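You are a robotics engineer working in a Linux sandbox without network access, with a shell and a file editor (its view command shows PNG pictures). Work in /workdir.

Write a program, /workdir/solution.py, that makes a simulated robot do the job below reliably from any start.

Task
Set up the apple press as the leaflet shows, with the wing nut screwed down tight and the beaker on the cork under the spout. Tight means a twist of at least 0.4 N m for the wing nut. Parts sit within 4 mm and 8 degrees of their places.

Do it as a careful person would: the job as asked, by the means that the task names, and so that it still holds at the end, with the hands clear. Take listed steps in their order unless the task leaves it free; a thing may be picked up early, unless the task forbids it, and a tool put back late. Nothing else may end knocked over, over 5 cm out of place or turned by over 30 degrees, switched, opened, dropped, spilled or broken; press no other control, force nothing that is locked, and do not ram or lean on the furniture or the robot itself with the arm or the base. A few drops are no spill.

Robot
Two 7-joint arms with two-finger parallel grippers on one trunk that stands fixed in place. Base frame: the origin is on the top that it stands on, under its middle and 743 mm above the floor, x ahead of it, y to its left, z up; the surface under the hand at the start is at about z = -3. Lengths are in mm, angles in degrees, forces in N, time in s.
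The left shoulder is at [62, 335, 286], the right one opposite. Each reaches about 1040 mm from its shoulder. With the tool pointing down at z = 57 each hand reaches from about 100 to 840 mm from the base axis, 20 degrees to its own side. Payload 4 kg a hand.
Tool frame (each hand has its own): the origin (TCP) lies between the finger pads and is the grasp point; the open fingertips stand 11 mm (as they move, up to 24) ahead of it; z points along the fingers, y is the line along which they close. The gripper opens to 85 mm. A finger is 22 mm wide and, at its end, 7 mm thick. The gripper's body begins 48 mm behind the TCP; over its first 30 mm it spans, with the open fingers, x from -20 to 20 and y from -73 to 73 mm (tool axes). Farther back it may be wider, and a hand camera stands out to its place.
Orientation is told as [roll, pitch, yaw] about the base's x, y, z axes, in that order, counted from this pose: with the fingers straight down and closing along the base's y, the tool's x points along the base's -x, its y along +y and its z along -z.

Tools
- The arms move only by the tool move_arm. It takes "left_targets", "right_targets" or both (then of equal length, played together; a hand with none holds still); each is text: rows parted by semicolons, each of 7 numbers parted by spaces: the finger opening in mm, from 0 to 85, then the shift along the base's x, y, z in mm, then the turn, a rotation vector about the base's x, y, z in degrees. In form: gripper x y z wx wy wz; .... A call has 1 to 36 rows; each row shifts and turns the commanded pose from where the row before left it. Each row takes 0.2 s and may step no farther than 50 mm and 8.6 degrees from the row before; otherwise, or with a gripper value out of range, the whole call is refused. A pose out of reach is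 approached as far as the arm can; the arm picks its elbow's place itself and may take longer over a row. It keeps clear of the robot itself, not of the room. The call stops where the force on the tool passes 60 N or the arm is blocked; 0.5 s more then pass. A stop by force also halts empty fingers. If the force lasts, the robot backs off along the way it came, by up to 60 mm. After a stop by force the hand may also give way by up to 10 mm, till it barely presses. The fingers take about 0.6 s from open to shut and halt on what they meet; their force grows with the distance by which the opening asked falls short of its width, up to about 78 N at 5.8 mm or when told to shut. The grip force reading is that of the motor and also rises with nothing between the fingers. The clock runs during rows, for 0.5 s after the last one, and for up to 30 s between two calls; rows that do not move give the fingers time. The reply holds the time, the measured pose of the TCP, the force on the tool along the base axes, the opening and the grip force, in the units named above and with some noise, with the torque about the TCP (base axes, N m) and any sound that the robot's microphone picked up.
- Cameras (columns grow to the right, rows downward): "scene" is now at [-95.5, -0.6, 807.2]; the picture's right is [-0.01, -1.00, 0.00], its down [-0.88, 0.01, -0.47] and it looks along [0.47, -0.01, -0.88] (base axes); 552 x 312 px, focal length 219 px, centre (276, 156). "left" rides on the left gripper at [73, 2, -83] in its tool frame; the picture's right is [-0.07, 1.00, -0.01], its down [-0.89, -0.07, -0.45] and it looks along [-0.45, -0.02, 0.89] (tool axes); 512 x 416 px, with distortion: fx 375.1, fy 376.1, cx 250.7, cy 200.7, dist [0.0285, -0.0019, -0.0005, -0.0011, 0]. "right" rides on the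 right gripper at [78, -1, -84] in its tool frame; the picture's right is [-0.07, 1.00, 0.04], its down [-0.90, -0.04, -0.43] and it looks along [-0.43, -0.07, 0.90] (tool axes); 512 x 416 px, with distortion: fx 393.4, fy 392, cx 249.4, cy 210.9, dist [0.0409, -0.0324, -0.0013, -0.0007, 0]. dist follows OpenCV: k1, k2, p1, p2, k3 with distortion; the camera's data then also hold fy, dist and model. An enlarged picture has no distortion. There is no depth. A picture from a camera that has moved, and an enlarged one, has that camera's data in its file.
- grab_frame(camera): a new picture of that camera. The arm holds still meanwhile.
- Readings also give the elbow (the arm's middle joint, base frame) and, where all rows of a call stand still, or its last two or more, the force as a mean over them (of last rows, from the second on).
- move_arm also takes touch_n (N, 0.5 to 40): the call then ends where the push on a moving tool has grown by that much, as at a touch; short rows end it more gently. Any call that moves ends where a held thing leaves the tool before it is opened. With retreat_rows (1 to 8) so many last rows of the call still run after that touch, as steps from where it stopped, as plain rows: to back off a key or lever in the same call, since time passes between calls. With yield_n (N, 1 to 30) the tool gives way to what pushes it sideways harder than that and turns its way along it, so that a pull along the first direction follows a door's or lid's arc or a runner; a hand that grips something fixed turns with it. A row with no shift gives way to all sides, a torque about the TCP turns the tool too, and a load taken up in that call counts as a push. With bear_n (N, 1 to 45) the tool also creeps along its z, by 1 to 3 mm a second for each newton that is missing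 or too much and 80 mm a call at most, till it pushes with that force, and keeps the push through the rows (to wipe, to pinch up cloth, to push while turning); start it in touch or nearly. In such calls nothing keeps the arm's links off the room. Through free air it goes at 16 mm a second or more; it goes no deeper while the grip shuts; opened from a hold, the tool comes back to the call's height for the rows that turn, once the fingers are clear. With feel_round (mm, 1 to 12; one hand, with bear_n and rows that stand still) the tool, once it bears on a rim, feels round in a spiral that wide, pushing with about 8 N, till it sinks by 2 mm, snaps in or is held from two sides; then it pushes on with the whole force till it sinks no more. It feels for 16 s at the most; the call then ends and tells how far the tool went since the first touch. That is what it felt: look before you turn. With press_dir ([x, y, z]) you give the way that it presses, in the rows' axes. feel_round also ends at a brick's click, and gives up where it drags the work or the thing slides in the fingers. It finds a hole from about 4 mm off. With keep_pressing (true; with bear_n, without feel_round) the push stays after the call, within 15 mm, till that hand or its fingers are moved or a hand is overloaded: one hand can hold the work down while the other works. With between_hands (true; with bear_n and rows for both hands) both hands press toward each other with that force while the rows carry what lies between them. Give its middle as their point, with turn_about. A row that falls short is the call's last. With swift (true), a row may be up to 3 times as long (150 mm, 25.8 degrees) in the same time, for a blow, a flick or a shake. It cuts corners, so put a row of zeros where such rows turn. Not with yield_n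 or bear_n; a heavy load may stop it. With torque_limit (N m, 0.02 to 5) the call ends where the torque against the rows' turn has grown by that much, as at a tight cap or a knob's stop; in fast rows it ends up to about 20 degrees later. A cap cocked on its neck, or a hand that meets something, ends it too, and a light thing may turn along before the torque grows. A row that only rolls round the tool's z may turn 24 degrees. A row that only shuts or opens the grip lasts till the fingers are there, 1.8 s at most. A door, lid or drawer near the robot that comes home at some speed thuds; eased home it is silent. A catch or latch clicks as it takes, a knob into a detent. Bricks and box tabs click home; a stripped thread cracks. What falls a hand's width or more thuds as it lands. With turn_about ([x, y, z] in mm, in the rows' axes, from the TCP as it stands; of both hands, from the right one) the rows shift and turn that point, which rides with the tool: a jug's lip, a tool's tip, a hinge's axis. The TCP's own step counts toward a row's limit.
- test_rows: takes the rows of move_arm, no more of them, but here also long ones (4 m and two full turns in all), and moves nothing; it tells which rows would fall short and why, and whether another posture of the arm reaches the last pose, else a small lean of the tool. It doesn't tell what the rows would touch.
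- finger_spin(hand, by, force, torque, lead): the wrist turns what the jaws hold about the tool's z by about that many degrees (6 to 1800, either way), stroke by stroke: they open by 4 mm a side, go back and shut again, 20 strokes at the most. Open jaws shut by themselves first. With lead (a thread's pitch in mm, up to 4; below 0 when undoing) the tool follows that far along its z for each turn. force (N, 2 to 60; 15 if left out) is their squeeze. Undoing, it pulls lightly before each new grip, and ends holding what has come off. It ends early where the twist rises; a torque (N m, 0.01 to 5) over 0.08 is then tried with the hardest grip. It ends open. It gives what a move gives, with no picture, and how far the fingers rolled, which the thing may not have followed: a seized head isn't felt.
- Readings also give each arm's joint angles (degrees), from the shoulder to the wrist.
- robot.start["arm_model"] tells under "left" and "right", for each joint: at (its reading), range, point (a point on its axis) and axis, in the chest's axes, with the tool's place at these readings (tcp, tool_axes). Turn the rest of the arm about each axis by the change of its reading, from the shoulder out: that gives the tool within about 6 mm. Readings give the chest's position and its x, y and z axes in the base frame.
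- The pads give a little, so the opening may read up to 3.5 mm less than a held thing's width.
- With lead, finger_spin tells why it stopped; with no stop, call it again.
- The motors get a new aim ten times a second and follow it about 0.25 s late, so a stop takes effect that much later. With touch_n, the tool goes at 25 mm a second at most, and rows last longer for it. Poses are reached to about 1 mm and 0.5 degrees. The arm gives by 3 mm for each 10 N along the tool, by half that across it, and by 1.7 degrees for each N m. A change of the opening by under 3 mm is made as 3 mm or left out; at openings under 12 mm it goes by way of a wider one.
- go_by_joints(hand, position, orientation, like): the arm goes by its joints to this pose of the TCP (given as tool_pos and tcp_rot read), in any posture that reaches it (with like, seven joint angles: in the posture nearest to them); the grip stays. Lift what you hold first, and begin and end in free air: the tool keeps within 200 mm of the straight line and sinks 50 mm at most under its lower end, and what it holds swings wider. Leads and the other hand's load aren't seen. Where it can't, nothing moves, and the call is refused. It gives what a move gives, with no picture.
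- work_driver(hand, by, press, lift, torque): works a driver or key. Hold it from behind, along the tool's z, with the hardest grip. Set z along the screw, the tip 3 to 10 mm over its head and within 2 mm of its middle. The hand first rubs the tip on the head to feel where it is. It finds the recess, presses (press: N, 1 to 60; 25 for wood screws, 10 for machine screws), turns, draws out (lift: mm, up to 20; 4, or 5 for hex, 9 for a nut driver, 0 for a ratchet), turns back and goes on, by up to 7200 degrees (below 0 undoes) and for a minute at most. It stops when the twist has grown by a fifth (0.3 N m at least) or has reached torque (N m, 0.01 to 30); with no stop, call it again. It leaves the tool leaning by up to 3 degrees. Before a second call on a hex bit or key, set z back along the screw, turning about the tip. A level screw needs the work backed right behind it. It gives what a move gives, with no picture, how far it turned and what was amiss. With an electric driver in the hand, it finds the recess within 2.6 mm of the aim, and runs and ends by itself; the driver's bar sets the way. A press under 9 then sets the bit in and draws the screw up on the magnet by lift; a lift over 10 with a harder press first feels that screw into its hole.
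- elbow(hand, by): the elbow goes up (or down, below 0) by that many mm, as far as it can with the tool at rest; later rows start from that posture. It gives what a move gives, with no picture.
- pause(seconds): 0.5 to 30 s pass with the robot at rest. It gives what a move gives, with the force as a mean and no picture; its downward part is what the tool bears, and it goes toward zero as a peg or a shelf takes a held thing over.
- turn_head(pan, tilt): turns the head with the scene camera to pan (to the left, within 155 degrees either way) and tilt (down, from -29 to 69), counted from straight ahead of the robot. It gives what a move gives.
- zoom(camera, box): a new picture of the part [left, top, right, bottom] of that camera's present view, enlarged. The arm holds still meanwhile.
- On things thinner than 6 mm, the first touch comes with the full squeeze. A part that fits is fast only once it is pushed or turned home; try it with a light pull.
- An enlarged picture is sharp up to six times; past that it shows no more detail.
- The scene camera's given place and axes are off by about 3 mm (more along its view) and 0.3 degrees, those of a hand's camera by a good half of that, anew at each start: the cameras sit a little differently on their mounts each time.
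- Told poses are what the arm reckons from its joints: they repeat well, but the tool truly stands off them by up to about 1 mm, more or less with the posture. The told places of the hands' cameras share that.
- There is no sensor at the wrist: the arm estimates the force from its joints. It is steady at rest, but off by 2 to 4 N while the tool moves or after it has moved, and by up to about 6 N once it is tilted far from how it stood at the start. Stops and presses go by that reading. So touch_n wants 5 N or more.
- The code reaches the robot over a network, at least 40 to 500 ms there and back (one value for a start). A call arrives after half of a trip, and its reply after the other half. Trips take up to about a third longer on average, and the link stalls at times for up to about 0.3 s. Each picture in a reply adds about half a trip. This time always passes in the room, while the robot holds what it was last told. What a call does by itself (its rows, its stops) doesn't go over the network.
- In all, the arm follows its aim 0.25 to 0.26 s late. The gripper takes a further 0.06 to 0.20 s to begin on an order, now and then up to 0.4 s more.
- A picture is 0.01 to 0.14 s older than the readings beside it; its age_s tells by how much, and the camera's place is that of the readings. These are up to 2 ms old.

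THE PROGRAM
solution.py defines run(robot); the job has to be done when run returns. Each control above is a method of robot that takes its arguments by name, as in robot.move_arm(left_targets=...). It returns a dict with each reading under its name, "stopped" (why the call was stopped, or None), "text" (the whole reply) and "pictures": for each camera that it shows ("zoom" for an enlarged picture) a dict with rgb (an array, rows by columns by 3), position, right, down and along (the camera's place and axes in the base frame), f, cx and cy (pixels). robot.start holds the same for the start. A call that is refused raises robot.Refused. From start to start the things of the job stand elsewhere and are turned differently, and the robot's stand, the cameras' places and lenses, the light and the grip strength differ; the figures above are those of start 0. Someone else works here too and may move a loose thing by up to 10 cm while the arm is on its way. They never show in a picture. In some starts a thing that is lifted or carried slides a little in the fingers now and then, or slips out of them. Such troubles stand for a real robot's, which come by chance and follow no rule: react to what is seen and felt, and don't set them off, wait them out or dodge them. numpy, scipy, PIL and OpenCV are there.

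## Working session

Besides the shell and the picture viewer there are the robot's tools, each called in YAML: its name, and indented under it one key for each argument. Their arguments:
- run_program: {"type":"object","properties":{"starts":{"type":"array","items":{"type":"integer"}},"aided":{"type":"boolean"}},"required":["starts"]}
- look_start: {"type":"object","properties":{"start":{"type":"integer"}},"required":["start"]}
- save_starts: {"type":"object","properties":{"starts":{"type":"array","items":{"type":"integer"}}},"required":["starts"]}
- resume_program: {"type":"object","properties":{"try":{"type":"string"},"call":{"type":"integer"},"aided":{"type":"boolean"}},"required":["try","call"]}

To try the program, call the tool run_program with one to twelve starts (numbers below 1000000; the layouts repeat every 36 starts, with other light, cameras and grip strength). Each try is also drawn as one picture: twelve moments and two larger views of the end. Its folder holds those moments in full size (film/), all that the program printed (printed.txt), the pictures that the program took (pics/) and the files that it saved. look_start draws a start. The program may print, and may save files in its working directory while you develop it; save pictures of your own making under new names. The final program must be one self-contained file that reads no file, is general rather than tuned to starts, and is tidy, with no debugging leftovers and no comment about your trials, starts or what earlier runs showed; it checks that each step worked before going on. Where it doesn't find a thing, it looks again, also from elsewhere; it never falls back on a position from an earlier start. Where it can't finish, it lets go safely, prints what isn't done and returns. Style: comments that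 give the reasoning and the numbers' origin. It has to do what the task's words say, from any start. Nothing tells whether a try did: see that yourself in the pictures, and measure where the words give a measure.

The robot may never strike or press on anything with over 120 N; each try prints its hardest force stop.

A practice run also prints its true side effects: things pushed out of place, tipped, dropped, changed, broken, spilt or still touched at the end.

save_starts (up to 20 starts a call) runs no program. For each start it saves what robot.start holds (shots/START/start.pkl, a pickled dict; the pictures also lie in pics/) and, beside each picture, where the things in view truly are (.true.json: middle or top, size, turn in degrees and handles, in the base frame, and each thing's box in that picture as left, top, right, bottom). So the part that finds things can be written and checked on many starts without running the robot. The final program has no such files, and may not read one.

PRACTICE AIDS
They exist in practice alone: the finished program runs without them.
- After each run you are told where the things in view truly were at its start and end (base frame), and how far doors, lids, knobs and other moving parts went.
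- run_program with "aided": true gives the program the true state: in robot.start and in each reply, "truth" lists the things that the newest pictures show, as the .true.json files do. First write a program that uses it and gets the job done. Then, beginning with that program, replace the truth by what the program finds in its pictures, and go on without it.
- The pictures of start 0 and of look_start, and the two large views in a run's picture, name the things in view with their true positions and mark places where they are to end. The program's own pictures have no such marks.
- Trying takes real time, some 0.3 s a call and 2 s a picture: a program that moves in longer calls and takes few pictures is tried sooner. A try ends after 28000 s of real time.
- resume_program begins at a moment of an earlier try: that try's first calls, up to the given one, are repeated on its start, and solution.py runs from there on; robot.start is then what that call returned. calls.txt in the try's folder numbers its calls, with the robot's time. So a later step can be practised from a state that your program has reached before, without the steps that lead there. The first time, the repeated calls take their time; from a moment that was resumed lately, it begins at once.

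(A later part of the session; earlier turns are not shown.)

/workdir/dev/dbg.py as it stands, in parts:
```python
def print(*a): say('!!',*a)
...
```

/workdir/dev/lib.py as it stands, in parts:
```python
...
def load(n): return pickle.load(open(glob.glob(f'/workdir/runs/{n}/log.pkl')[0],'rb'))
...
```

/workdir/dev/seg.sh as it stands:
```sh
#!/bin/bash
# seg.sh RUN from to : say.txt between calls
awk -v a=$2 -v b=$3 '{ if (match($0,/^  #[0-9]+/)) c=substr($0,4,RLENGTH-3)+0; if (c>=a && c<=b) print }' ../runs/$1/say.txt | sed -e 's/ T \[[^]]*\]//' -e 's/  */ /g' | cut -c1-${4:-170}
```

```bash
cd /workdir/dev; ./seg.sh 032_start16 49 82 220; echo ....;  ./seg.sh 032_start16 160 202 220 | grep -v "^ pic"; cat src/45_motion.py
```

```text
 #50 t116 go l [179.1 -24. 346.2] F [ 0.7 2. -0.9] w 32.4 0.0 
 #51 t121 go l [607.4 398.5 146.4] F [ 0.3 1.2 -1. ] w 32.4 0.1 
 #52 t126 go r [ 442.1 -158.1 307.9] F [ 1.7 -1. 2.7] w 14.8 0.1 
 #53 t129 go r [519.7 234.1 146.1] F [ 0.5 -1.3 1.9] w 14.8 0.1 
>take basket [578.3 308.7 27.3] left g0.5 c1.2 w12.1 lean 32
 #54 t130 mo l [607.4 398.3 146.6] F [ 0.2 0.9 -1.3] w 32.4 0.1 
 pic 18 left locate
>locate x [-0.7 0.7 -0.2 0. ] sup 0.70 sh 0.80 err [-0.4 0.4 0.1] yaw 0 tilt 0/0
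 #56 t135 mo l [619.3 352.8 74.8] F [-0.2 1.7 -0.4] w 32.4 0.0 
 pic 19 left locate
>locate x [-0.2 0.2 -0.1 0. ] sup 0.68 sh 0.81 err [ 0.2 -0.1 0.1] yaw 0 tilt 0/0
 #58 t137 mo l [619.2 353. 74.9] F [-0.2 1.7 -0.3] w 20.5 0.1 
 #59 t138 mo l [619.9 353.4 67.2] F [-1. 1.5 2.5] w 20.9 0.8 
 #60 t140 mo l [618.8 352.4 67.7] F [-3.8 0.9 3.6] w 17.3 1.9 
>take basket [578.2 308.9 27.1] right g0.5 c2.1 w12.1 lean 32
 #61 t141 mo r [519.8 234. 146.4] F [ 0.6 -1.2 2. ] w 33.5 0.0 
 pic 20 right locate
>locate x [ 0.1 -0.4 -0.3 0. ] sup 0.72 sh 0.97 err [ 0.3 -0.5 -0.2] yaw 0 tilt 0/0
 #63 t146 mo r [523.8 282.1 74.1] F [ 2.5 -1.5 1.5] w 33.5 0.0 
 pic 21 right locate
>locate x [ 0.1 0.1 -0.1 0. ] sup 0.73 sh 0.97 err [ 0.3 -0.1 -0.8] yaw 0 tilt 0/0
 #65 t147 mo r [523.9 281.8 74.4] F [ 2.4 -1.5 1.4] w 19.4 0.0 
 #66 t149 mo r [524. 281.4 66.6] F [ 1. -2.6 5. ] w 19.4 0.1 
 #67 t150 mo r [525.2 281.9 67. ] F [ 2.1 -1.4 4. ] w 16.9 0.3 
 #68 t152 mo l [619.9 354.7 68.7] F [-4.4 2.4 6.1] w 11.9 54.1 
 #69 t158 mo l [618.3 353.4 376. ] F [-4.8 2.5 -4.5] w 10.4 54.3 
!! Trying again, as the left arm cannot go that far.
 #70 t160 mo l [617.2 353.6 375.7] F [0.1 0. 0.1] w 16.9 0.7 
 #71 t162 mo l [607.6 398.6 453.4] F [-0.2 1.7 -1.1] w 16.9 0.1 
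 #72 t164 mo r [523.2 281.1 373.8] F [ 0.5 0.5 -3.6] w 11.5 53.7 
 #73 t166 mo r [522. 286.1 380.1] F [ 1.6 0.3 -3.4] w 11.2 53.3 
!! Trying again, as the right arm cannot go that far.
 #74 t167 mo r [521.9 285.7 381.3] F [ 1.6 0.2 -3.4] w 11.2 53.5 
 pic 22 right check_hold
>hold x [ 2.1 -0.5 1.7 3. 2.6 2.2] sup 0.78 sh 0.66 err [ 0.4 -0.9 -0.3] yaw 0 tilt 4/3
 #76 t171 go r [488.1 309.6 187.7] F [ 1.1 0.9 -3.4] w 11.2 53.9 
 pic 23 right check_hold
>hold x [ 0.2 -0. 0.4 0.3 0.1 -0.4] sup 0.80 sh 0.66 err [-0.3 -1.2 -0.3] yaw 0 tilt 1/0
 #78 t172 mo r [487.7 309.9 188.2] F [ 1.8 1.1 -4.1] w 11.2 53.5 
 #79 t180 mo r [487.5 310.1 84.7] F [ 1.7 -1.2 -2.9] w 11.2 53.9 
 #80 t182 mo r [487.3 310.5 69.2] F [ 1.4 -3.3 2.4] w 11.2 54.5 
>short 0.5
 #81 t184 mo r [487.3 310.2 69.2] F [ 1.9 -1.3 0.7] w 16.9 0.2 
 #82 t187 mo r [481.2 264.3 142.1] F [ 1.7 -1. 1.8] w 16.9 0.0 
@ 82 == recheck
>recheck 1
@ 82 ==== basket
 pic 24 scene survey
 pic 25 scene survey
 pic 26 scene survey
 pic 27 scene survey
....
 #160 t413 mo r [586.7 222.9 115.8] F [ 1.5 -0.2 1.6] w 33.5 0.1 
>locate x [-0.4 -1.9 0. -0. ] sup 0.80 sh 0.82 err [-0.5 -0.2 -0.6] yaw 0 tilt 0/0
 #162 t417 mo r [595.5 296.5 71.2] F [ 1.4 -0.7 2.5] w 33.5 0.0 
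>locate x [-0.2 -0.2 0.1 -0. ] sup 0.80 sh 0.82 err [-0.2 -0.2 -0.6] yaw 0 tilt 0/0
 #164 t419 mo r [595.5 296.2 71. ] F [ 1.5 -0.5 2.5] w 19.4 0.0 
 #165 t421 mo r [595.5 296.9 63.3] F [ 0.8 -0.9 4.8] w 20.2 0.5 
 #166 t422 mo r [594.2 297.4 63.5] F [-0.6 -1.4 5.4] w 17.3 0.8 
 #167 t423 mo l [498.7 370.2 68.9] F [ 3.2 -1.5 -0.6] w 11.5 53.9 
!! Trying again, as the left arm cannot go that far.
 #168 t425 mo l [497.7 372.3 70.3] F [-1.4 1.6 1.3] w 33.5 0.1 
 #169 t427 mo l [507.7 418.3 147. ] F [ 0.8 0.5 -1.1] w 33.5 0.1 
 #170 t429 mo r [595.8 299.4 65.7] F [ 0.1 -0.7 0.8] w 34.6 0.1 
 #171 t431 mo r [587.7 220.1 110.7] F [ 1.9 0.1 -0.6] w 34.6 0.1 
!! Trying again, as the right arm cannot go that far.
@ 171 == recheck
>recheck 1
@ 171 ==== basket
>search [] [('bl', 176, 55), ('ha', 358, 284), ('ha', 407, -300), ('bl', 302, -452), ('bl', 192, -338), ('pr', 210, 313), ('wi', 454, 491), ('bl', 454, -434), ('be', 195, -189), ('ba', 543, 329)]
 #172 t442 go r [ 401.2 -340. 377.5] F [ 3.1 -1.2 0.9] w 34.6 0.1 
 #173 t447 go l [574.2 419.5 146.1] F [-0.3 -0.3 -1.8] w 33.5 0.1 
 #174 t455 go r [484. 256. 145.] F [ 2.7 -0.3 1.4] w 34.6 0.1 
>take basket [543.8 329.8 26.4] left g0.5 c1.2 w12.1 lean 32
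 #175 t456 mo l [574.2 419.4 146.1] F [-0.4 -0.3 -1.8] w 33.5 0.1 
>locate x [-8.6 -2.2 0.2 -0. ] sup 0.67 sh 0.74 err [ 0.2 -0.4 -0.4] yaw 0 tilt 0/0
 #177 t461 mo l [577.8 370.7 74.2] F [ 0.6 2.2 -1.2] w 33.5 0.0 
>locate x [-0.4 0.1 0.2 -0. ] sup 0.68 sh 0.74 err [ 0.2 -0.1 -0.1] yaw 0 tilt 0/0
 #179 t462 mo l [577.8 371. 74.2] F [ 0.6 2.2 -1.2] w 19.4 0.0 
 #180 t464 mo l [577.9 371.5 67.5] F [0.2 0.9 0.1] w 20.2 0.5 stopped in row 5 (left hand): touch
 #181 t465 mo l [578.2 371.5 68.6] F [ 0.3 1.5 -1.4] w 19.4 0.1 
 #182 t466 mo l [578.2 371.5 68.7] F [ 0.3 1.5 -1.3] w 16.9 0.1 
>take basket [535.2 327.9 26.9] right g0.5 c1.9 w12.1 lean 32
 #183 t468 mo r [484.2 255.9 145.3] F [ 2.7 -0.3 1.5] w 34.6 0.1 
>locate x [ 0.1 0.1 -0.2 0. ] sup 0.74 sh 0.96 err [ 0.3 -0. -0.3] yaw 0 tilt 0/0
 #185 t472 mo r [480.1 301.7 74.4] F [ 1.8 -2.4 2. ] w 34.6 0.2 
>locate x [ 0.1 0.2 -0.1 -0. ] sup 0.73 sh 0.96 err [ 0.2 0.2 -0.8] yaw 0 tilt 0/0
 #187 t474 mo r [480. 301.5 74.5] F [ 1.8 -2.5 2. ] w 20.5 0.1 
 #188 t476 mo r [480.3 302.1 66.6] F [ 1.5 -2.4 5.8] w 20.5 0.0 
 #189 t477 mo r [481.4 302. 66.8] F [ 2.2 -2.3 5.3] w 17.6 0.6 
 #190 t478 mo l [576.7 375.2 69.1] F [-3.4 4.9 -0.8] w 11.2 53.7 
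 #191 t484 mo l [576.6 373.2 378.3] F [-3.9 3.9 -8.5] w 11.5 53.7 
>hold x [-1.5 -0.1 -1.1 -1.1 -0.2 -2.9] sup 0.80 sh 0.53 err [-0.3 0.2 0.3] yaw 0 tilt 1/1
 #193 t492 mo l [356.1 86.7 376.9] F [-2.6 6.8 -6.7] w 11.5 53.2 
>hold x [-0. -0.1 0. -0.2 -0.4 0.2] sup 0.79 sh 0.53 err [-0.4 -0.3 1.3] yaw 0 tilt 1/1
 #195 t493 mo l [355.9 86.5 377.2] F [-2.5 6.9 -6.8] w 11.5 53.7 
 #196 t501 mo l [355.3 87.1 273.2] F [-4.1 5.9 -4.2] w 11.5 54.0 
 #197 t509 mo l [355.5 86.9 166.5] F [-2.7 5.3 -6.2] w 11.2 53.8 
 #198 t510 mo l [355.4 86.5 159.8] F [-0.9 -0.2 -1. ] w 10.8 53.8 stopped in row 4 (right hand): touch
>short 4.2
 #199 t512 mo l [355.8 86.4 160.3] F [ 0.2 0.3 -0.8] w 16.9 0.0 
 #200 t514 mo l [343.1 133.1 237. ] F [ 0. 0.2 -1.2] w 16.9 0.1 
 #201 t516 mo r [257.3 -35.1 233.3] F [ 2.5 -2.1 0.7] w 17.3 0.1 
>inspect x [-1.1 1.4 -0.1 0.2 0.2 -0. ] sup 0.69 sh 0.79 err [-0.3 -1.3 0.4] yaw 0 tilt 0/0 | seat err [ 0.9 -2.7 0.5] yaw 0 tilt 0/0
@ 202 ==== half-moon
>search [] [('bl', 176, 55), ('ha', 358, 284), ('ha', 407, -300), ('bl', 302, -452), ('bl', 192, -338), ('pr', 210, 313), ('wi', 454, 491), ('bl', 454, -434), ('be', 195, -189)]


# --------------------------------------------------------------------------------------
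# Driving an arm.
# --------------------------------------------------------------------------------------

MAX_ROWS, MAX_TURN, MAX_OPENING = 36, 8.0, 85.0   # move_arm's limits, the turn rounded down
TOUCH = 8.0   # N; twice what the force reading is off by while the tool moves


class Trouble(Exception):
    """A step has not gone as planned; the job looks again and makes a new plan."""


class Arm:
    """One arm: its readings, the pose it was last told to take (aim), and what it holds."""

    def __init__(self, robot, readings, side):
        self.robot, self.readings, self.side = robot, readings, side
        self.chain = Chain(robot.start, side)
        self.lens = View(side, readings["pictures"][side])
        self.mount = inverse(self.pose) @ self.lens.pose
        self.camera_error = np.zeros(3)   # tool axes
        self.aim, self.opening = self.pose, MAX_OPENING
        self.held = self.grasp = None     # a thing, with its pose in the tool frame
        self.way_out = []                 # poses that lead back to free air
        self.team = [self]                # with the other arm while that shares the load

    def read(self, name):
        return np.array(self.readings[f"{self.side}_{name}"], float)

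    @property
    def pose(self):
        pose = shift(*self.read("tool_pos"))
        pose[:3, :3] = Rotation.from_euler("xyz", self.read("tcp_rot"), degrees=True).as_matrix()
        return pose @ DOWN

    @property
    def posture(self):
        return self.read("joint angles")

    @property
    def width(self):
        return float(self.read("gripper_width"))

    @property
    def post(self):
        """Balls round the part of the arm that never moves away: foot to shoulder."""
        shoulder = self.chain.points[1]
        return np.vstack([column(self.chain.foot, shoulder, 52), [*shoulder, 62]])

    @property
    def body(self):
        """Balls round the arm as it stands."""
        return self.balls(self.posture, self.held)[0]

    def balls(self, postures, held=None):
        carried = np.vstack([HAND_BALLS, held.balls]) if held else HAND_BALLS
        return self.chain.balls(postures, carried)

    def hand(self, pose, opening):
        return gripper(round(opening), tuple(self.mount[:3, 3].round())).at(pose)

    def call(self, tool, **arguments):
        reply = getattr(self.robot, tool)(**arguments)
        self.readings.update(reply)
        return reply["stopped"]

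    def rows(self, poses):
        """The rows that lead through the poses, as text, and the line that they give.

        The robot rounds each row to 0.1, so each one makes up for the rounding before it.
        """
        rows, trail = [], [self.aim]
        for pose in poses:
            move, spin = np.round(step_between(trail[-1], pose), 1)
            rows.append(" ".join(f"{value:.1f}" for value in (self.opening, *move, *spin)))
            for _ in range(40):
                trail.append(stepped(trail[-1], move / 40, spin / 40))
        return "; ".join(rows), np.array(trail)

    def play(self, poses, **limits):
        """Runs a row to each pose; tells whether one of the limits ended the rows."""
        for first in range(0, len(poses), MAX_ROWS):
            motion = np.array(poses[first:first + MAX_ROWS]) @ inverse(self.aim)
            texts, trails = zip(*(arm.rows(motion @ arm.aim) for arm in self.team))
            targets = {f"{arm.side}_targets": text for arm, text in zip(self.team, texts)}
            stopped = self.call("move_arm", **targets, **limits)
            short = False
            for arm, trail in zip(self.team, trails):
                # After a stop the robot's aim lies on the rows' line, as far as the tool got.
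                miss = np.square((trail - arm.pose) * [100, 100, 100, 1]).sum(axis=(1, 2))
                arm.aim = trail[miss.argmin() if stopped else -1]
                # The loads of this job bend the arm by less than 6 mm.
                short |= norm((arm.aim - arm.pose)[:3, 3]) > 6 and not stopped
                if short or any(words in self.readings["text"]
                                for words in ("now the measured one", "out of reach")):
                    arm.aim = arm.pose
            if short:
                raise Trouble(f"the {self.side} arm cannot go that far")
            if stopped and (not limits or "left the tool" in stopped):
                raise Trouble(f"the {self.side} arm was stopped: {stopped}")
            if stopped:
                return True
        return False

    def move(self, *poses, pace=25, **limits):
        """Straight lines through the poses, at `pace` mm a row."""
        steps = []
        for a, b in zip([self.aim, *poses], poses):
            move, spin = step_between(a, b)
            count = int(max(norm(move) / pace, norm(spin) / MAX_TURN)) + 1
            steps += [between(a, b, (k + 1) / count) for k in range(count)]
        return self.play(steps, **limits)

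    def grip(self, opening):
        for arm in self.team:
            arm.opening = min(opening, MAX_OPENING)
        self.play([self.aim] * 2)

    def back_out(self):
        """Leaves a narrow place by the way it came, without turning."""
        way, self.way_out = self.way_out, []
        if way:
            self.move(*(stepped(self.aim, (pose - self.aim)[:3, 3]) for pose in way), pace=12)

    def swing(self, posture, splits=3):
        """Goes to a posture on the straight line between the joint angles."""
        pose = self.chain.forward(posture)[0][0]
        angles = Rotation.from_matrix((pose @ DOWN)[:3, :3]).as_euler("xyz", degrees=True)
        try:
            stopped = self.call("go_by_joints", hand=self.side, position=pose[:3, 3].tolist(),
                                orientation=angles.tolist(), like=posture.tolist())
            self.aim = self.pose if stopped else pose
        except self.robot.Refused:
            # It takes shorter swings more readily, and a very short one is a straight line.
            if splits:
                self.swing((self.posture + posture) / 2, splits - 1)
                return self.swing(posture, splits - 1)
            stopped = self.move(pose)
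        if stopped:
            raise Trouble(f"the {self.side} arm did not get there: {stopped}")
```

```bash
cd /workdir/dev; ls ../runs/032_start16 | head -20; cat spy.py; grep -n -E "^ *(69|73|167|171|190|191)\b" ../runs/032_start16/calls.txt | cut -c1-900
```

```text
calls.txt
film
film.png
log.pkl
pics
printed.txt
say.txt
solution.py

import pickle,time,traceback
np.set_printoptions(suppress=True,precision=1,linewidth=170)
LOG={'pics':[],'calls':[]}; OUT=[]
def say(*a): OUT.append(' '.join(str(x) for x in a))
def dump():
    pickle.dump(LOG,open('log.pkl','wb')); open('say.txt','w').write('\n'.join(OUT)+'\n')
def tk(t): return t and (t.kind,t.pose.copy(),t.scale)
class Spy:
    def __init__(s,r): s.r=r; s.start=r.start; s.Refused=r.Refused; s.truth=r.start.get('truth'); LOG['start']=r.start
    def __getattr__(s,n):
        def f(**k):
            try: o=getattr(s.r,n)(**k)
            except s.r.Refused as e: say('  REFUSED',n,e,np.array(k.get('like',0))); raise
            if o.get('pictures'): s.truth=o.get('truth'); s.pic=o['pictures']
            LOG['calls'].append((n,k,{a:b for a,b in o.items() if a!='pictures'}))
            if n in('move_arm','go_by_joints','finger_spin'):
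                h=k.get('hand') or ('left' if 'left_targets' in k else 'right'); g=lambda x:np.array(o[h+'_'+x])
                st=(o['stopped'] or '').replace("; the commanded pose now lies on the row's line, as far along as the tool got",'').replace('the force on the tool changed by as much as was asked','touch')
                say('  #%d t%.0f'%(len(LOG['calls']),o['time']),n[:2],h[0],g('tool_pos'),'F',g('ft_force'),'T',list(map(float,g('wrist_torque'))),'w',g('gripper_width'),g('grip_force'),st)
            return o
        return f
_look=Eyes.look
def look(self,arm=None,points=None):
    v=_look(self,arm,points)
    LOG['pics'].append(dict(tag=traceback.extract_stack()[-2].name,call=len(LOG['calls']),camera=v.camera,pic=self.robot.pic['zoom'],error=v.eye-self.robot.pic['zoom']['position'],balls=v.balls,tool=v.tool,width=arm and arm.width,held=arm and tk(arm.held),truth=self.robot.truth,press=tk(self.press),loose=[tk(t) for t in self.loose],fitted=[tk(t) for t in self.fitted]))
    say('  pic',len(LOG['pics'])-1,v.camera,LOG['pics'][-1]['tag']); return v
Eyes.look=look
def resumed(robot):
    st=robot.start=dict(robot.start); st['pictures']={c:robot.grab_frame(camera=c)['pictures'][c] for c in ('left','right','scene')}
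    return robot
def rel(a,b): m,w=step_between(a,b); return np.r_[m,w]
69:69 157.9 s move_arm
73:73 165.6 s move_arm
167:167 423.2 s move_arm
171:171 431.3 s move_arm
190:190 478.1 s move_arm
191:191 484.5 s move_arm
```

```bash
cd /workdir/dev; python3 - <<'E'
import pickle,numpy as np
np.set_printoptions(suppress=True,precision=1,linewidth=170)
L=pickle.load(open('../runs/032_start16/log.pkl','rb'))
for i in (58,59,60,65,66,67,68,69,72,73,164,165,166,167,170,171):
    n,k,o=L['calls'][i-1]
    s={h:np.sum([[float(x) for x in r.split()][1:4] for r in k[h+'_targets'].split(';')],0) for h in('left','right') if h+'_targets' in k}
    print(i,s,'L',o['left_tool_pos'],o['left_ft_force'],'R',o['right_tool_pos'],o['right_ft_force'],o['right_gripper_width'])
    if i in (69,73,167,171): print('    ',[l for l in o['text'].split('\n') if not l.startswith(('left_','right_','chest','time','head'))], o['left_joint angles'],o['right_joint angles'])
E
```

```text
58 {'left': array([0., 0., 0.])} L [619.2, 353.0, 74.9] [-0.2, 1.7, -0.3] R [519.8, 234.0, 146.4] [0.6, -1.2, 2.0] 14.8
59 {'left': array([  0.5,  -0.5, -10.1])} L [619.9, 353.4, 67.2] [-1.0, 1.5, 2.5] R [519.8, 234.0, 146.4] [0.5, -1.4, 1.8] 14.8
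60 {'left': array([0., 0., 0.])} L [618.8, 352.4, 67.7] [-3.8, 0.9, 3.6] R [519.8, 234.0, 146.4] [0.5, -1.3, 1.9] 14.8
65 {'right': array([0., 0., 0.])} L [618.9, 352.4, 67.7] [-3.6, 0.9, 3.7] R [523.9, 281.8, 74.4] [2.4, -1.5, 1.4] 19.4
66 {'right': array([  0. ,   0.4, -10.5])} L [618.9, 352.4, 67.7] [-3.6, 0.8, 3.6] R [524.0, 281.4, 66.6] [1.0, -2.6, 5.0] 19.4
67 {'right': array([0., 0., 0.])} L [618.9, 352.4, 67.7] [-3.6, 0.9, 3.6] R [525.2, 281.9, 67.0] [2.1, -1.4, 4.0] 16.9
68 {'left': array([0., 0., 0.]), 'right': array([0., 0., 0.])} L [619.9, 354.7, 68.7] [-4.4, 2.4, 6.1] R [525.3, 280.8, 68.1] [2.4, -3.0, 6.1] 12.2
69 {'left': array([  0. ,   0. , 312.2]), 'right': array([  0. ,   0. , 312.2])} L [618.3, 353.4, 376.0] [-4.8, 2.5, -4.5] R [525.9, 277.7, 370.5] [5.9, -2.8, -4.6] 11.9
     ["left joints allow a turn about the tool's z of: [340.0, -70.0]", "right joints allow a turn about the tool's z of: [60.0, -290.0]"] [-10.8, 33.3, 17.5, 56.9, -40.4, 95.8, -112.9] [45.6, 54.9, 7.5, 14.8, -26.5, 86.9, -110.7]
72 {'right': array([0., 0., 0.])} L [607.6, 398.4, 453.2] [-0.4, 1.9, -1.0] R [523.2, 281.1, 373.8] [0.5, 0.5, -3.6] 11.5
73 {'right': array([-2.1,  4.2,  5.7])} L [607.6, 398.4, 453.1] [-0.3, 1.8, -1.0] R [522.0, 286.1, 380.1] [1.6, 0.3, -3.4] 11.2
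     ["right joints allow a turn about the tool's z of: [60.0, -290.0]"] [-18.7, 36.7, 16.9, 36.7, -44.3, 111.9, -119.4] [45.9, 55.7, 7.3, 11.8, -26.9, 87.8, -111.2]
164 {'right': array([0., 0., 0.])} L [498.1, 372.7, 68.4] [0.6, 1.5, -0.6] R [595.5, 296.2, 71.0] [1.5, -0.5, 2.5] 19.4
165 {'right': array([  0.3,   0. , -10. ])} L [498.1, 372.7, 68.5] [0.5, 1.5, -0.5] R [595.5, 296.9, 63.3] [0.8, -0.9, 4.8] 20.2
166 {'right': array([0., 0., 0.])} L [498.1, 372.7, 68.5] [0.6, 1.6, -0.6] R [594.2, 297.4, 63.5] [-0.6, -1.4, 5.4] 17.3
167 {'left': array([0., 0., 0.]), 'right': array([0., 0., 0.])} L [498.7, 370.2, 68.9] [3.2, -1.5, -0.6] R [594.6, 298.9, 65.8] [-0.8, 1.1, 6.4] 12.2
     ["left joints allow a turn about the tool's z of: [260.0, -200.0]", "right joints allow a turn about the tool's z of: [270.0, -170.0]"] [-21.2, 47.3, 3.2, 92.4, -31.3, 64.2, -5.0] [24.2, 71.4, -29.3, 63.8, -56.8, 20.0, 88.6]
170 {'right': array([0., 0., 0.])} L [507.8, 417.9, 146.7] [0.7, 0.4, -1.0] R [595.8, 299.4, 65.7] [0.1, -0.7, 0.8] 34.6
171 {'right': array([ -7.7, -75.9,  50.2])} L [507.8, 417.8, 146.7] [0.7, 0.4, -1.2] R [587.7, 220.1, 110.7] [1.9, 0.1, -0.6] 34.6
     ["right joints allow a turn about the tool's z of: [280.0, -180.0]"] [-24.8, 42.6, 4.8, 83.7, -27.9, 77.3, -7.0] [13.0, 64.2, -34.9, 77.2, -56.7, 20.3, 93.5]
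```

```bash
cd /workdir/dev; python3 - <<'E'
import pickle,numpy as np,glob,collections,re
C=collections.Counter(); ex={}
for f in sorted(glob.glob('../runs/0[23]*_start*/log.pkl')):
    try: L=pickle.load(open(f,'rb'))
    except Exception as e: continue
    for i,(n,k,o) in enumerate(L['calls']):
        for l in o['text'].split('\n'):
            if l.startswith(('left_','right_','chest','time','head','left joints','right joints')): continue
            key=n+': '+re.sub(r'-?\d+\.?\d*','N',l).replace('left','X').replace('right','X')[:230]
            C[key]+=1; ex.setdefault(key,(f[8:-8],i+1))
for k,v in C.most_common():
    if not k.startswith('zoom'): print(v,ex[k],k)
E
```

```text
601 ('020_start6', 10) move_arm: stopped in row N (X hand): the force on the tool changed by as much as was asked; the commanded pose now lies on the row's line, as far along as the tool got
35 ('026_start13', 77) move_arm: stopped in row N (X hand): the torque grew by the amount asked; the commanded pose is now the measured one
32 ('023_start6', 31) move_arm: heard: thud
27 ('020_start6', 1) grab_frame: taken
18 ('024_start6', 37) move_arm: X hand out of reach, approached as far as the arm can: row N (row N: joint N at its end (N is at the shoulder); short by N mm and N degrees)
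17 ('020_start6', 87) move_arm: stopped in row N (X hand): the held thing X the tool; the commanded pose is now the measured one
4 ('029_start109', 244) go_by_joints: stopped (X hand): the held thing X the tool; the commanded pose is now the measured one
3 ('029_start109', 244) go_by_joints: heard: thud
3 ('029_start118', 215) move_arm: X hand out of reach, approached as far as the arm can: row N (row N: the arm would meet the other arm; short by N mm and N degrees)
1 ('028_start0', 68) move_arm: X hand out of reach, approached as far as the arm can: row N (row N: the arm can't take that pose from this posture; short by N mm and N degrees)
1 ('032_start14', 93) move_arm: heard: thud, thud, thud
```

```bash
cd /workdir/dev; cat ed.py v1.py; ./seg.sh 032_start16 595 647 160 | grep -v "go [lr]"
```

```text
def sub(f,a,b,n=1):
    p='/workdir/dev/src/'+f if '/' not in f else f
    s=open(p).read(); assert s.count(a)>=1,('missing',f,a); assert n==0 or s.count(a)==n,('count',s.count(a),a)
    open(p,'w').write(s.replace(a,b))
def cut(f,a,b,new):
    p='/workdir/dev/src/'+f if '/' not in f else f
    s=open(p).read(); assert s.count(a)==1,(s.count(a),a); i=s.index(a); j=s.index(b,i+1) if b else len(s)
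    open(p,'w').write(s[:i]+new+s[j:])
from lib import *
def show(items,out='v.png',cols=3,h=300):
    ims=[]; C={}
    for r,k in items:
        if r not in C: C[r]=load(r)
        im=canvas(vw(C[r]['pics'][k])); f=min(h/im.shape[0],h*1.3/im.shape[1]); ims.append(cv2.resize(im,None,fx=f,fy=f,interpolation=cv2.INTER_AREA))
    mont(ims,out,cols)
if __name__=='__main__':
    it=[]
    for a in sys.argv[1:]:
        if '_' in a: r=a
        else: it.append((r,int(a)))
    show(it)
 #595 t1403 mo r [265.6 313.9 144.9] F [ 3.6 -1. 1.8] w 52.9 0.0 
@ 595 == recheck
 pic 194 right views_round
 pic 195 right views_round
 pic 196 right views_round
>inspect x [-0.2 0. -0.3 0.1 -0.2 -0.1] sup 0.93 sh 0.90 err [-0. -0.7 0.4] yaw 0 tilt 0/0 | seat err [ 0.2 -0.7 0.7] yaw 1 tilt 0/0
>inspect x [ 0.3 0.4 -0.2 -0. -0.1 -0.1] sup 0.94 sh 0.88 err [-0.3 -0.6 0.4] yaw -0 tilt 0/0 | seat err [-0.6 -1. 0.6] yaw -0 tilt 0/0
>recheck 8
@ 601 ==== pressure plate
 pic 197 scene survey
 pic 198 scene survey
 pic 199 scene survey
 pic 200 scene survey
 pic 201 right search
 pic 202 left views_round
 pic 203 left views_round
 pic 204 left views_round
>examine pressure plate [176.9 466. -6.6] 28 [0.44] []
 pic 205 right views_round
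 pic 206 left views_round
 pic 207 left views_round
>examine pressure plate [256.6 333.2 170.1] 120 [0.38, 0.44, 0.45, 0.46, 0.46, 0.48, 0.49, 0.51, 0.53] []
 pic 208 left search
 pic 209 scene survey
 pic 210 scene survey
 pic 211 scene survey
 pic 212 scene survey
 pic 213 left search
 pic 214 left search
 pic 215 left search
 pic 216 right views_round
 pic 217 right views_round
 pic 218 right views_round
>examine pressure plate [319.6 2.3 212.6] 120 [0.6, 0.64, 0.65, 0.65, 0.67, 0.69, 0.7, 0.71, 0.72] [(array([412.2, -15. , 30. ]), 'err [ 228.2 -470. 27. ] yaw 0
>search [] [('wi', 454, 491), ('be', 195, -189), ('pr', 412, -14)]
>take pressure plate [412.2 -15. 30. ] left g2.5 c4.3 w31.0 lean 54
 #645 t1574 mo l [532.7 66.4 128.6] F [ 0.3 0.5 -0.5] w 53.3 0.1 
 pic 219 left locate
!! Trying again, as the pressure plate is not where it was.
 #647 t1576 mo l [532.7 66.4 128.7] F [ 0.4 0.6 -0.6] w 53.3 0.0 
@ 647 == recheck
```

```bash
cd /workdir/dev; export OMP_NUM_THREADS=1 OPENBLAS_NUM_THREADS=1; python3 v1.py 032_start16 202 203 204 216 217 218; cat lib.py | head -60; cat t11.py; sed -n 1,94p src/20_shapes.py
```

```text
import glob,pickle,os,sys,time
for _f in sorted(glob.glob('/workdir/dev/src/[0-9]*.py')): exec(compile(open(_f).read(),_f,'exec'))
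from mont import mont
from truth import truth
np.set_printoptions(suppress=True,precision=2,linewidth=170)
def canvas(v,k=1):
    a=v.rgb.astype(float); im=(255*np.clip(a/np.percentile(a,99.7),0,1)**.75).astype(np.uint8)
    return cv2.resize(im,None,fx=k,fy=k,interpolation=cv2.INTER_CUBIC) if k!=1 else im.copy()
def draw(im,v,t,col=(0,255,255),screens=()):
    k=im.shape[1]/v.size[0]; P=apply(t.frame,t.edges(v.eye)[:,:3]); P=P[v.sees(P,screens)]
    for u in ((v.project(P)+.5)*k).astype(int): im[u[1]:u[1]+1+(k>1.2),u[0]:u[0]+1+(k>1.2)]=col
    return im
def shot(s): return pickle.load(open(f'/workdir/shots/{s}/start.pkl','rb'))
def allballs(st,r=None):
    r=r or st; B=[MAST]
    for h in ('left','right'):
        c=Chain(st,h); B+=[c.balls(r[h+'_joint angles'])[0],column(c.foot,c.points[0],50)]
    return np.vstack(B)
SHOTS=sorted(map(int,os.listdir('/workdir/shots')))
exec(open('/workdir/dev/aid.py').read())
def toolof(r,c):
    T=shift(*r[c+'_tool_pos']); T[:3,:3]=Rotation.from_euler('xyz',r[c+'_tcp_rot'],degrees=True).as_matrix(); return T@DOWN
def load(n): return pickle.load(open(glob.glob(f'/workdir/runs/{n}/log.pkl')[0],'rb'))
def mk(t): return t and Thing(*t)
def vw(p,error=None):
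    return View(p['camera'],p['pic'],p['error'] if error is None else error,p['balls'],[TRUNK] if p['tool'] is None else [gripper(round(p['width'])).at(p['tool'])])
from lib import *
def cases(pref):
    for d in sorted(glob.glob('../runs/%s*'%pref)):
        L=pickle.load(open(d+'/log.pkl','rb'))
        for kind,target,P in L.get('cases',[]):
            if P: yield d[8:],kind,target,[L['pics'][k] for k in P]
if __name__=='__main__':
  ims=[]
  for n,(d,kind,target,P) in enumerate(cases('030')):
    if n%2!=int(sys.argv[1]): continue
    press=mk(P[0]['press']); V=[vw(p) for p in P]; t0=time.time()
    screens=[TRUNK,press]+[mk(t) for t in P[0]['loose']]
    C=np.vstack([grid((-24,25),(-24,25),4).reshape(-1,3)+[*target[:2],press.pose[2,3]+z] for z in range(10,47,4)])
    m,th=recognise(V,Thing(kind,np.eye(4),press.scale),C,screens)
    T=[t for p in P for t in p['truth'] if KIND.get(t['name'])==kind]; t=min(T,key=lambda t:norm(t['centre']-target))
    print(n,d[4:],kind,len(V),'m %.2f'%m,(th.centre-t['centre']).round(1),'tilt %d/%.0f'%(t['tilt'],tilt_of(th.pose)),'yaw %.0f'%wrap(yaw_of(th.pose)-t['yaw'],180),'%.0fs'%(time.time()-t0))


# --------------------------------------------------------------------------------------
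# The kit and the hand as solids. The kit's sizes were measured in enlarged pictures from
# several sides, at scale 1; the whole kit may be some percent larger or smaller. Each
# part's origin is on its underside. The press's origin is on the table under the spindle,
# with x along the spout; a half-moon's origin is the middle of its circle.
# --------------------------------------------------------------------------------------

TRAY_FLOOR, TRAY_RIM, SPINDLE_TOP = 82, 94, 246
CORK_X, CORK_TOP = 118, 13

SOLIDS = {
    "press": [Box((-90, -84.5, 0), (164.5, 84.5, 12)),                  # base board
              Tube(0, 33, 12.7, CORK_TOP, centre=(CORK_X, 0)),
              Tube(0, 71.1, 77, TRAY_FLOOR), Tube(71, 75, 77, TRAY_RIM),
              Box((75, -11, 72), (106, 11, 87)),                        # spout
              Tube(0, 7, TRAY_FLOOR, 216), Tube(0, 5.7, 216, 243),      # shank and thread
              Tube(0, 4.8, 243, SPINDLE_TOP)],                          # plain tip
    "drain board": [Tube(13.9, 67, 0, 8), Tube(8, 14, 0, 19), Tube(8, 11, 19, 22)],
    "basket": [Tube(55, 61, 0, 70), Tube(15.5, 55.1, 0, 54),            # staves and pulp
               Tube(60.9, 62, 6, 16), Tube(60.9, 62, 48, 58)],          # hoops
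    "half-moon": [Tube(9, 53, 0, 9.6, y_from=1), Box((-38, 14, 9.5), (38, 34, 23.5))],
    "block": [Notched((-42, -10, 0), (42, 10, 20), 4, [(-42, -36), (-12, 12), (36, 42)])],
    "pressure plate": [Tube(15.9, 39, 0, 6), Tube(8, 16, 0, 20)],
    "wing nut": [Tube(6.3, 13, 0, 19.5), Box((12.3, -4.4, 4.7), (41.5, 4.4, 23)),
                 Box((-12.3, -4.4, 4.7), (-41.5, 4.4, 23))],
    "beaker": [Tube(0, 25.8, 0, 3, rings=[(25.5, 3)]),                  # floor
               Tube(25.7, 28, 0, 51.5,                                  # wall, with a blue band
                    rings=[(28, 0), (28, 47.3), (28, 51.5), (25.7, 51.5)])],
}
ROUND = ("drain board", "basket", "pressure plate", "beaker")
THREADED = ("drain board", "basket", "pressure plate", "wing nut")   # go over the spindle
# Turns (about x and y) that lay a part on the other faces on which it can rest.
OVER, SIDE, END = (180, 0), (90, 0), (0, -90)
FACES = {"half-moon": [OVER, SIDE, (133, 0)], "block": [SIDE, OVER, END],
         "pressure plate": [OVER], "wing nut": [SIDE, OVER], "beaker": [END, OVER]}

# The press is bolted square to its bench, so the bench is told in the press's frame. Behind
# it are the wall and a shelf on brackets; to both sides stand benches with other things.
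BENCH = Box((-675, -395, -1), (715, 500, 0))
SURROUNDINGS = [*(Box((-1500, y, z), (1500, 700, 1500))
                  for y, z in ((515, -50), (460, 605), (410, 660), (365, 715))),
                Box((-1500, -400, -50), (-890, 500, 300)), Box((930, -400, -50), (1500, 500, 300))]
# The leaflet is an A3 sheet that leans back; the thick slab takes in the easel behind it.
SHEET, EASEL = Box((-211, 0, 0), (211, 1, 298)), Box((-214, -3, 0), (214, 170, 301))
SHEET_LEAN = 27


class Thing:
    """Solids at a pose and a scale."""

    def __init__(self, kind, pose, scale=1.0, solids=None):
        self.kind, self.pose, self.scale = kind, pose, scale
        self.solids = solids or SOLIDS[kind]
        self.outline = np.vstack([solid.rims[:, :3] for solid in self.solids])
        self.middle = (self.outline.min(axis=0) + self.outline.max(axis=0)) / 2
        self.reach = norm(self.outline - self.middle).max()

    @property
    def frame(self):
        return self.pose * [self.scale, self.scale, self.scale, 1]

    @property
    def centre(self):
        return apply(self.frame, self.middle)

    @property
    def radius(self):
        return self.reach * self.scale

    @property
    def points(self):
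        return apply(self.frame, self.outline)

    @property
    def foot(self):
        """The point under its middle, as low as its lowest edge."""
        return np.r_[self.centre[:2], self.points[:, 2].min()]

    @property
    def has_heading(self):
        """Whether a turn about the vertical would show."""
        return self.kind not in ROUND or abs(self.pose[2, 2]) < 0.9

    @property
    def balls(self):
        """Balls that enclose the edges, one for each cell of a coarse grid."""
        cells = np.floor((self.outline - self.middle * [1, 1, 0]) / 40)
        groups = [self.points[(cells == cell).all(axis=1)] for cell in np.unique(cells, axis=0)]
        return np.array([[*group.mean(axis=0), norm(group - group.mean(axis=0)).max()]
                         for group in groups])

    def at(self, pose, scale=None):
```

View /workdir/dev/v.png

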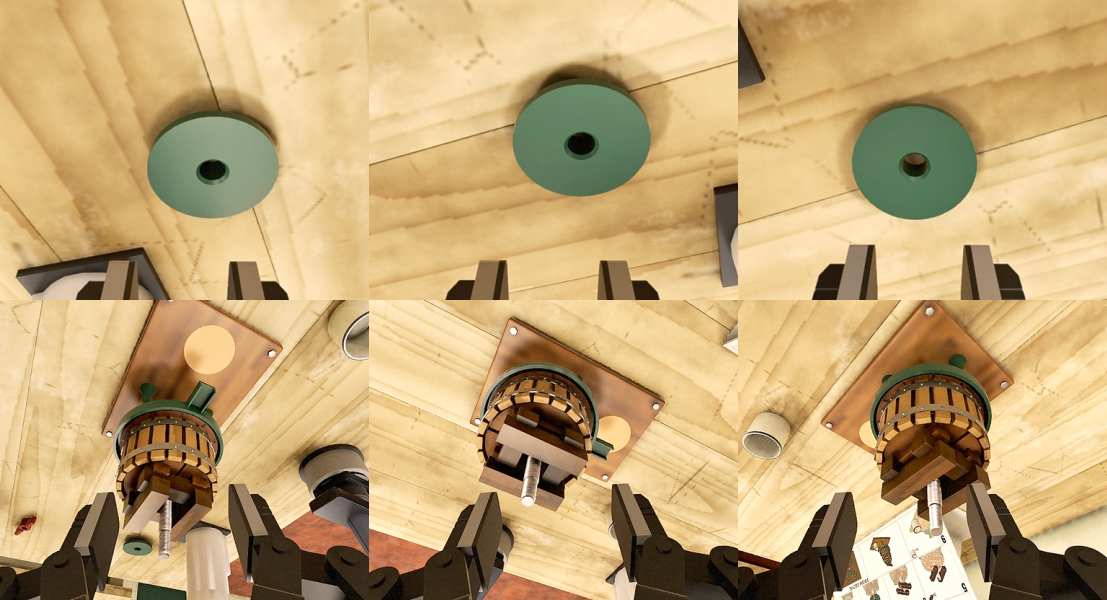

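```bash
cd /workdir/dev; sed -n 75,192p src/10_geom.py; sed -n 1,94p src/30_vision.py
```

```text
def slab(start, ray, low, high):
    """The stretch of t over which start + t * ray lies between low and high."""
    ray = np.where(np.abs(ray) < 1e-9, 1e-9, ray)
    a, b = (low - start) / ray, (high - start) / ray
    return np.minimum(a, b), np.maximum(a, b)


def line_samples(a, b):
    """Points along an edge with its direction; the rounded corners are left out."""
    a, b = np.array(a, float), np.array(b, float)
    length = norm(b - a)
    count = int(np.clip(length // 3, 1, 30))
    along = (np.arange(count) + 1.0) / (count + 1)
    return np.c_[a + along[:, None] * (b - a), np.tile((b - a) / length, (count, 1))]


class Box:
    """A solid between two corners."""

    def __init__(self, low, high):
        self.low, self.high = np.minimum(low, high) * 1.0, np.maximum(low, high) * 1.0
        self.corners = np.array(list(itertools.product(*zip(self.low, self.high))))
        self.rims = np.vstack([line_samples(a, b)
                               for a, b in itertools.combinations(self.corners, 2)
                               if np.count_nonzero(a != b) == 1])

    def edges(self, eye):
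        return self.rims

    def distance(self, points):
        out = np.maximum(self.low - points, points - self.high)
        return norm(np.maximum(out, 0)) + np.minimum(out.max(axis=-1), 0)

    def hides(self, points, eye):
        enter, leave = slab(points, eye - points, self.low + GRAZE, self.high - GRAZE)
        return np.maximum(enter.max(axis=1), 0) < np.minimum(leave.min(axis=1), 1)


class Notched(Box):
    """A bar that stands on feet (from x to x); the notches between count for its looks alone."""

    def __init__(self, low, high, depth, feet):
        super().__init__(low, high)
        (left, front, _), (right, back, top) = low, high
        self.pieces = [Box((left, front, depth), high),
                       *(Box((a, front, 0), (b, back, top)) for a, b in feet)]
        profile = [corner for a, b in feet for corner in ((a, depth), (a, 0), (b, 0), (b, depth))]
        profile[0], profile[-1] = (left, top), (right, top)
        near, far = (np.insert(profile, 1, y, axis=1) for y in (front, back))
        ends = np.vstack([np.roll(near, 1, axis=0), np.roll(far, 1, axis=0), far])
        self.rims = np.vstack(list(map(line_samples, np.vstack([near, far, near]), ends)))

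    def hides(self, points, eye):
        return np.any([piece.hides(points, eye) for piece in self.pieces], axis=0)


class Tube:
    """An upright disc or ring; with y_from, only the part beyond that y.

    `rings` (radius, z) are the circles that show on it, where these are not just its edges.
    """

    def __init__(self, inner, outer, bottom, top, centre=(0, 0), y_from=-1e6, rings=()):
        self.inner, self.outer, self.bottom, self.top = inner, outer, bottom, top
        self.centre, self.y_from = np.array([*centre, 0.0]), y_from
        rims = []
        for radius, z in rings or itertools.product((inner, outer), (bottom, top)):
            if radius:
                a = np.linspace(0, 2 * np.pi, int(np.clip(2 * radius, 28, 90)), endpoint=False)
                ring = np.c_[radius * np.cos(a), radius * np.sin(a), 0 * a + z,
                             -np.sin(a), np.cos(a), 0 * a]
                rims.append(ring[ring[:, 1] > y_from])
        if y_from > -outer:
            rims += [line_samples((side * inner, y_from, z), (side * outer, y_from, z))
                     for side in (-1, 1) for z in (bottom, top)]
        self.rims = np.vstack(rims) + np.r_[self.centre, 0, 0, 0]

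    def edges(self, eye):
        """The rims, and the two upright lines where the wall turns away from the eye."""
        to_eye = (eye - self.centre)[:2]
        half = np.arccos(min(1.0, self.outer / norm(to_eye)))
        out = [self.rims]
        for a in np.arctan2(to_eye[1], to_eye[0]) + np.array([-half, half]):
            x, y = self.centre[:2] + self.outer * np.array([np.cos(a), np.sin(a)])
            if half > 0.5 and y > self.y_from:
                out.append(line_samples((x, y, self.bottom), (x, y, self.top)))
        return np.vstack(out)

    def distance(self, points):
        radius, z = norm((points - self.centre)[..., :2]), points[..., 2]
        side = np.maximum(radius - self.outer, self.y_from - points[..., 1])
        if self.inner:
            side = np.maximum(side, self.inner - radius)
        up = np.maximum(self.bottom - z, z - self.top)
        return (np.hypot(np.maximum(side, 0), np.maximum(up, 0))
                + np.minimum(np.maximum(side, up), 0))

    def hides(self, points, eye):
        start, ray = points - self.centre, eye - points
        a = np.sum(ray[:, :2] ** 2, axis=1) + 1e-9
        b = np.sum(ray[:, :2] * start[:, :2], axis=1)
        c = np.sum(start[:, :2] ** 2, axis=1)

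        def within(radius):
            root = np.sqrt(np.maximum(b * b - a * (c - radius ** 2), 0))
            return (-b - root) / a, (-b + root) / a

        spans = np.array([slab(start[:, 2], ray[:, 2], self.bottom + GRAZE, self.top - GRAZE),
                          slab(start[:, 1], ray[:, 1], self.y_from + GRAZE, 1e6),
                          within(self.outer - GRAZE)])
        enter = np.maximum(spans[:, 0].max(axis=0), 0)
        leave = np.minimum(spans[:, 1].min(axis=0), 1)
        bore = within(self.inner and self.inner + GRAZE)
        return (enter < leave) & ((enter < bore[0]) | (leave > bore[1]))


GRAZE = 0.05   # a line of sight may graze a solid this deep, so that no edge hides itself


# --------------------------------------------------------------------------------------
# Measuring in pictures: a thing's edges are laid over the picture and moved until they
# lie on its steps of colour. Steps are taken between logarithms, so that neither the
# light nor a colour cast matters.
# --------------------------------------------------------------------------------------

CLEAR_STEP = 0.04   # a step of log colour per pixel that stands out of the cameras' grain


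class View:
    """A picture without distortion, and what of the robot stood in the way when it was taken."""

    def __init__(self, camera, picture, error=(0, 0, 0), balls=None, hands=()):
        self.camera, self.balls, self.hands = camera, balls, list(hands)
        self.pose = shift(*(np.array(picture["position"]) + error))
        self.pose[:3, :3] = np.c_[picture["right"], picture["down"], picture["along"]]
        self.focal = picture["f"]
        self.tool = self.width = None   # of the hand that took it
        self.middle = np.array([picture["cx"], picture["cy"]]) - 0.5
        self.rgb = np.asarray(picture["rgb"])
        self.size = np.array(self.rgb.shape[1::-1])

    @property
    def eye(self):
        return self.pose[:3, 3]

    def image(self):
        floor = 6 + 0.1 * np.median(self.rgb)   # keeps the grain in dark places small
        return np.log(cv2.GaussianBlur(self.rgb.astype(np.float32), (0, 0), 0.7) + float(floor))

    def project(self, points):
        local = (points - self.eye) @ self.pose[:3, :3]
        return local[..., :2] / np.maximum(local[..., 2:], 1) * self.focal + self.middle

    def sample(self, pixels):
        """The log colour at an array (rows, columns, 2) of pixels."""
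        return cv2.remap(self.image, pixels.astype(np.float32), None, cv2.INTER_LINEAR,
                         borderMode=cv2.BORDER_REPLICATE)

    def sees(self, points, screens=()):
        pixels = self.project(points)
        seen = np.all((pixels > 2) & (pixels < self.size - 3), axis=1)
        if self.balls is not None:
            seen[seen] = ~balls_hide(self.balls, points[seen], self.eye)
        for screen in [*self.hands, *screens]:
            seen[seen] = ~screen.hides(points[seen], self.eye)
        return seen

    def sees_map(self, points, screens=()):
        """The same for a fine grid of points, of which every fourth is tested."""
        coarse = points[2::4, 2::4]
        seen = self.sees(coarse.reshape(-1, 3), screens).reshape(coarse.shape[:2])
        seen = ndimage.binary_erosion(seen, border_value=1)
        return cv2.resize(seen.astype(np.float32), points.shape[1::-1]) > 0.5


class Probe:
    """One thing's visible edges in one view, with the picture's steps across each of them."""

    def __init__(self, view, place, x, screens, reach):
        thing = place(x, view)
        edges = thing.edges(view.eye)
        self.share = 0.0
        if len(edges):
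            seen = view.sees(apply(thing.frame, edges[:, :3]), screens)
            edges, self.share = edges[seen], seen.mean()
        self.count = len(edges)
        if not self.count:
            return
        self.points = points = apply(thing.frame, edges[:, :3])
        pixels = view.project(points)
        along = view.project(apply(thing.frame, edges[:, :3] + edges[:, 3:])) - pixels
        along /= norm(along)[:, None] + 1e-9
        across = along[:, ::-1] * [1, -1]
        self.pixels = pixels
        self.per_mm = view.focal / np.median(norm(points - view.eye))
        # How far each edge point moves across its edge for a unit of each parameter.
        self.slopes = np.stack(
            [np.sum((view.project(apply(place(x + step, view).frame, edges[:, :3])) - pixels)
                    * across, axis=1) / 1e-3 for step in 1e-3 * np.eye(len(x))], axis=1)
        span = np.ceil(min(reach * self.per_mm, 150) + 4)
        self.offsets = np.arange(-span, span + 0.1, 0.5)
        line = pixels[:, None] + across[:, None] * self.offsets[:, None]
        colour = sum(view.sample(line + along[:, None] * k) for k in (-1.5, 0, 1.5)) / 3
        steps = 2 * norm(ndimage.gaussian_filter1d(colour, 1.2, axis=1, order=1))
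        self.strength = steps ** 2 / (steps ** 2 + CLEAR_STEP ** 2)
        self.peaks = self.strength * (steps >= ndimage.maximum_filter1d(steps, 5, axis=1))

    def nearest(self, width):
        """For each edge point, the offset and the weight of the best step near it."""
        width = max(width * self.per_mm, 1.0)
```

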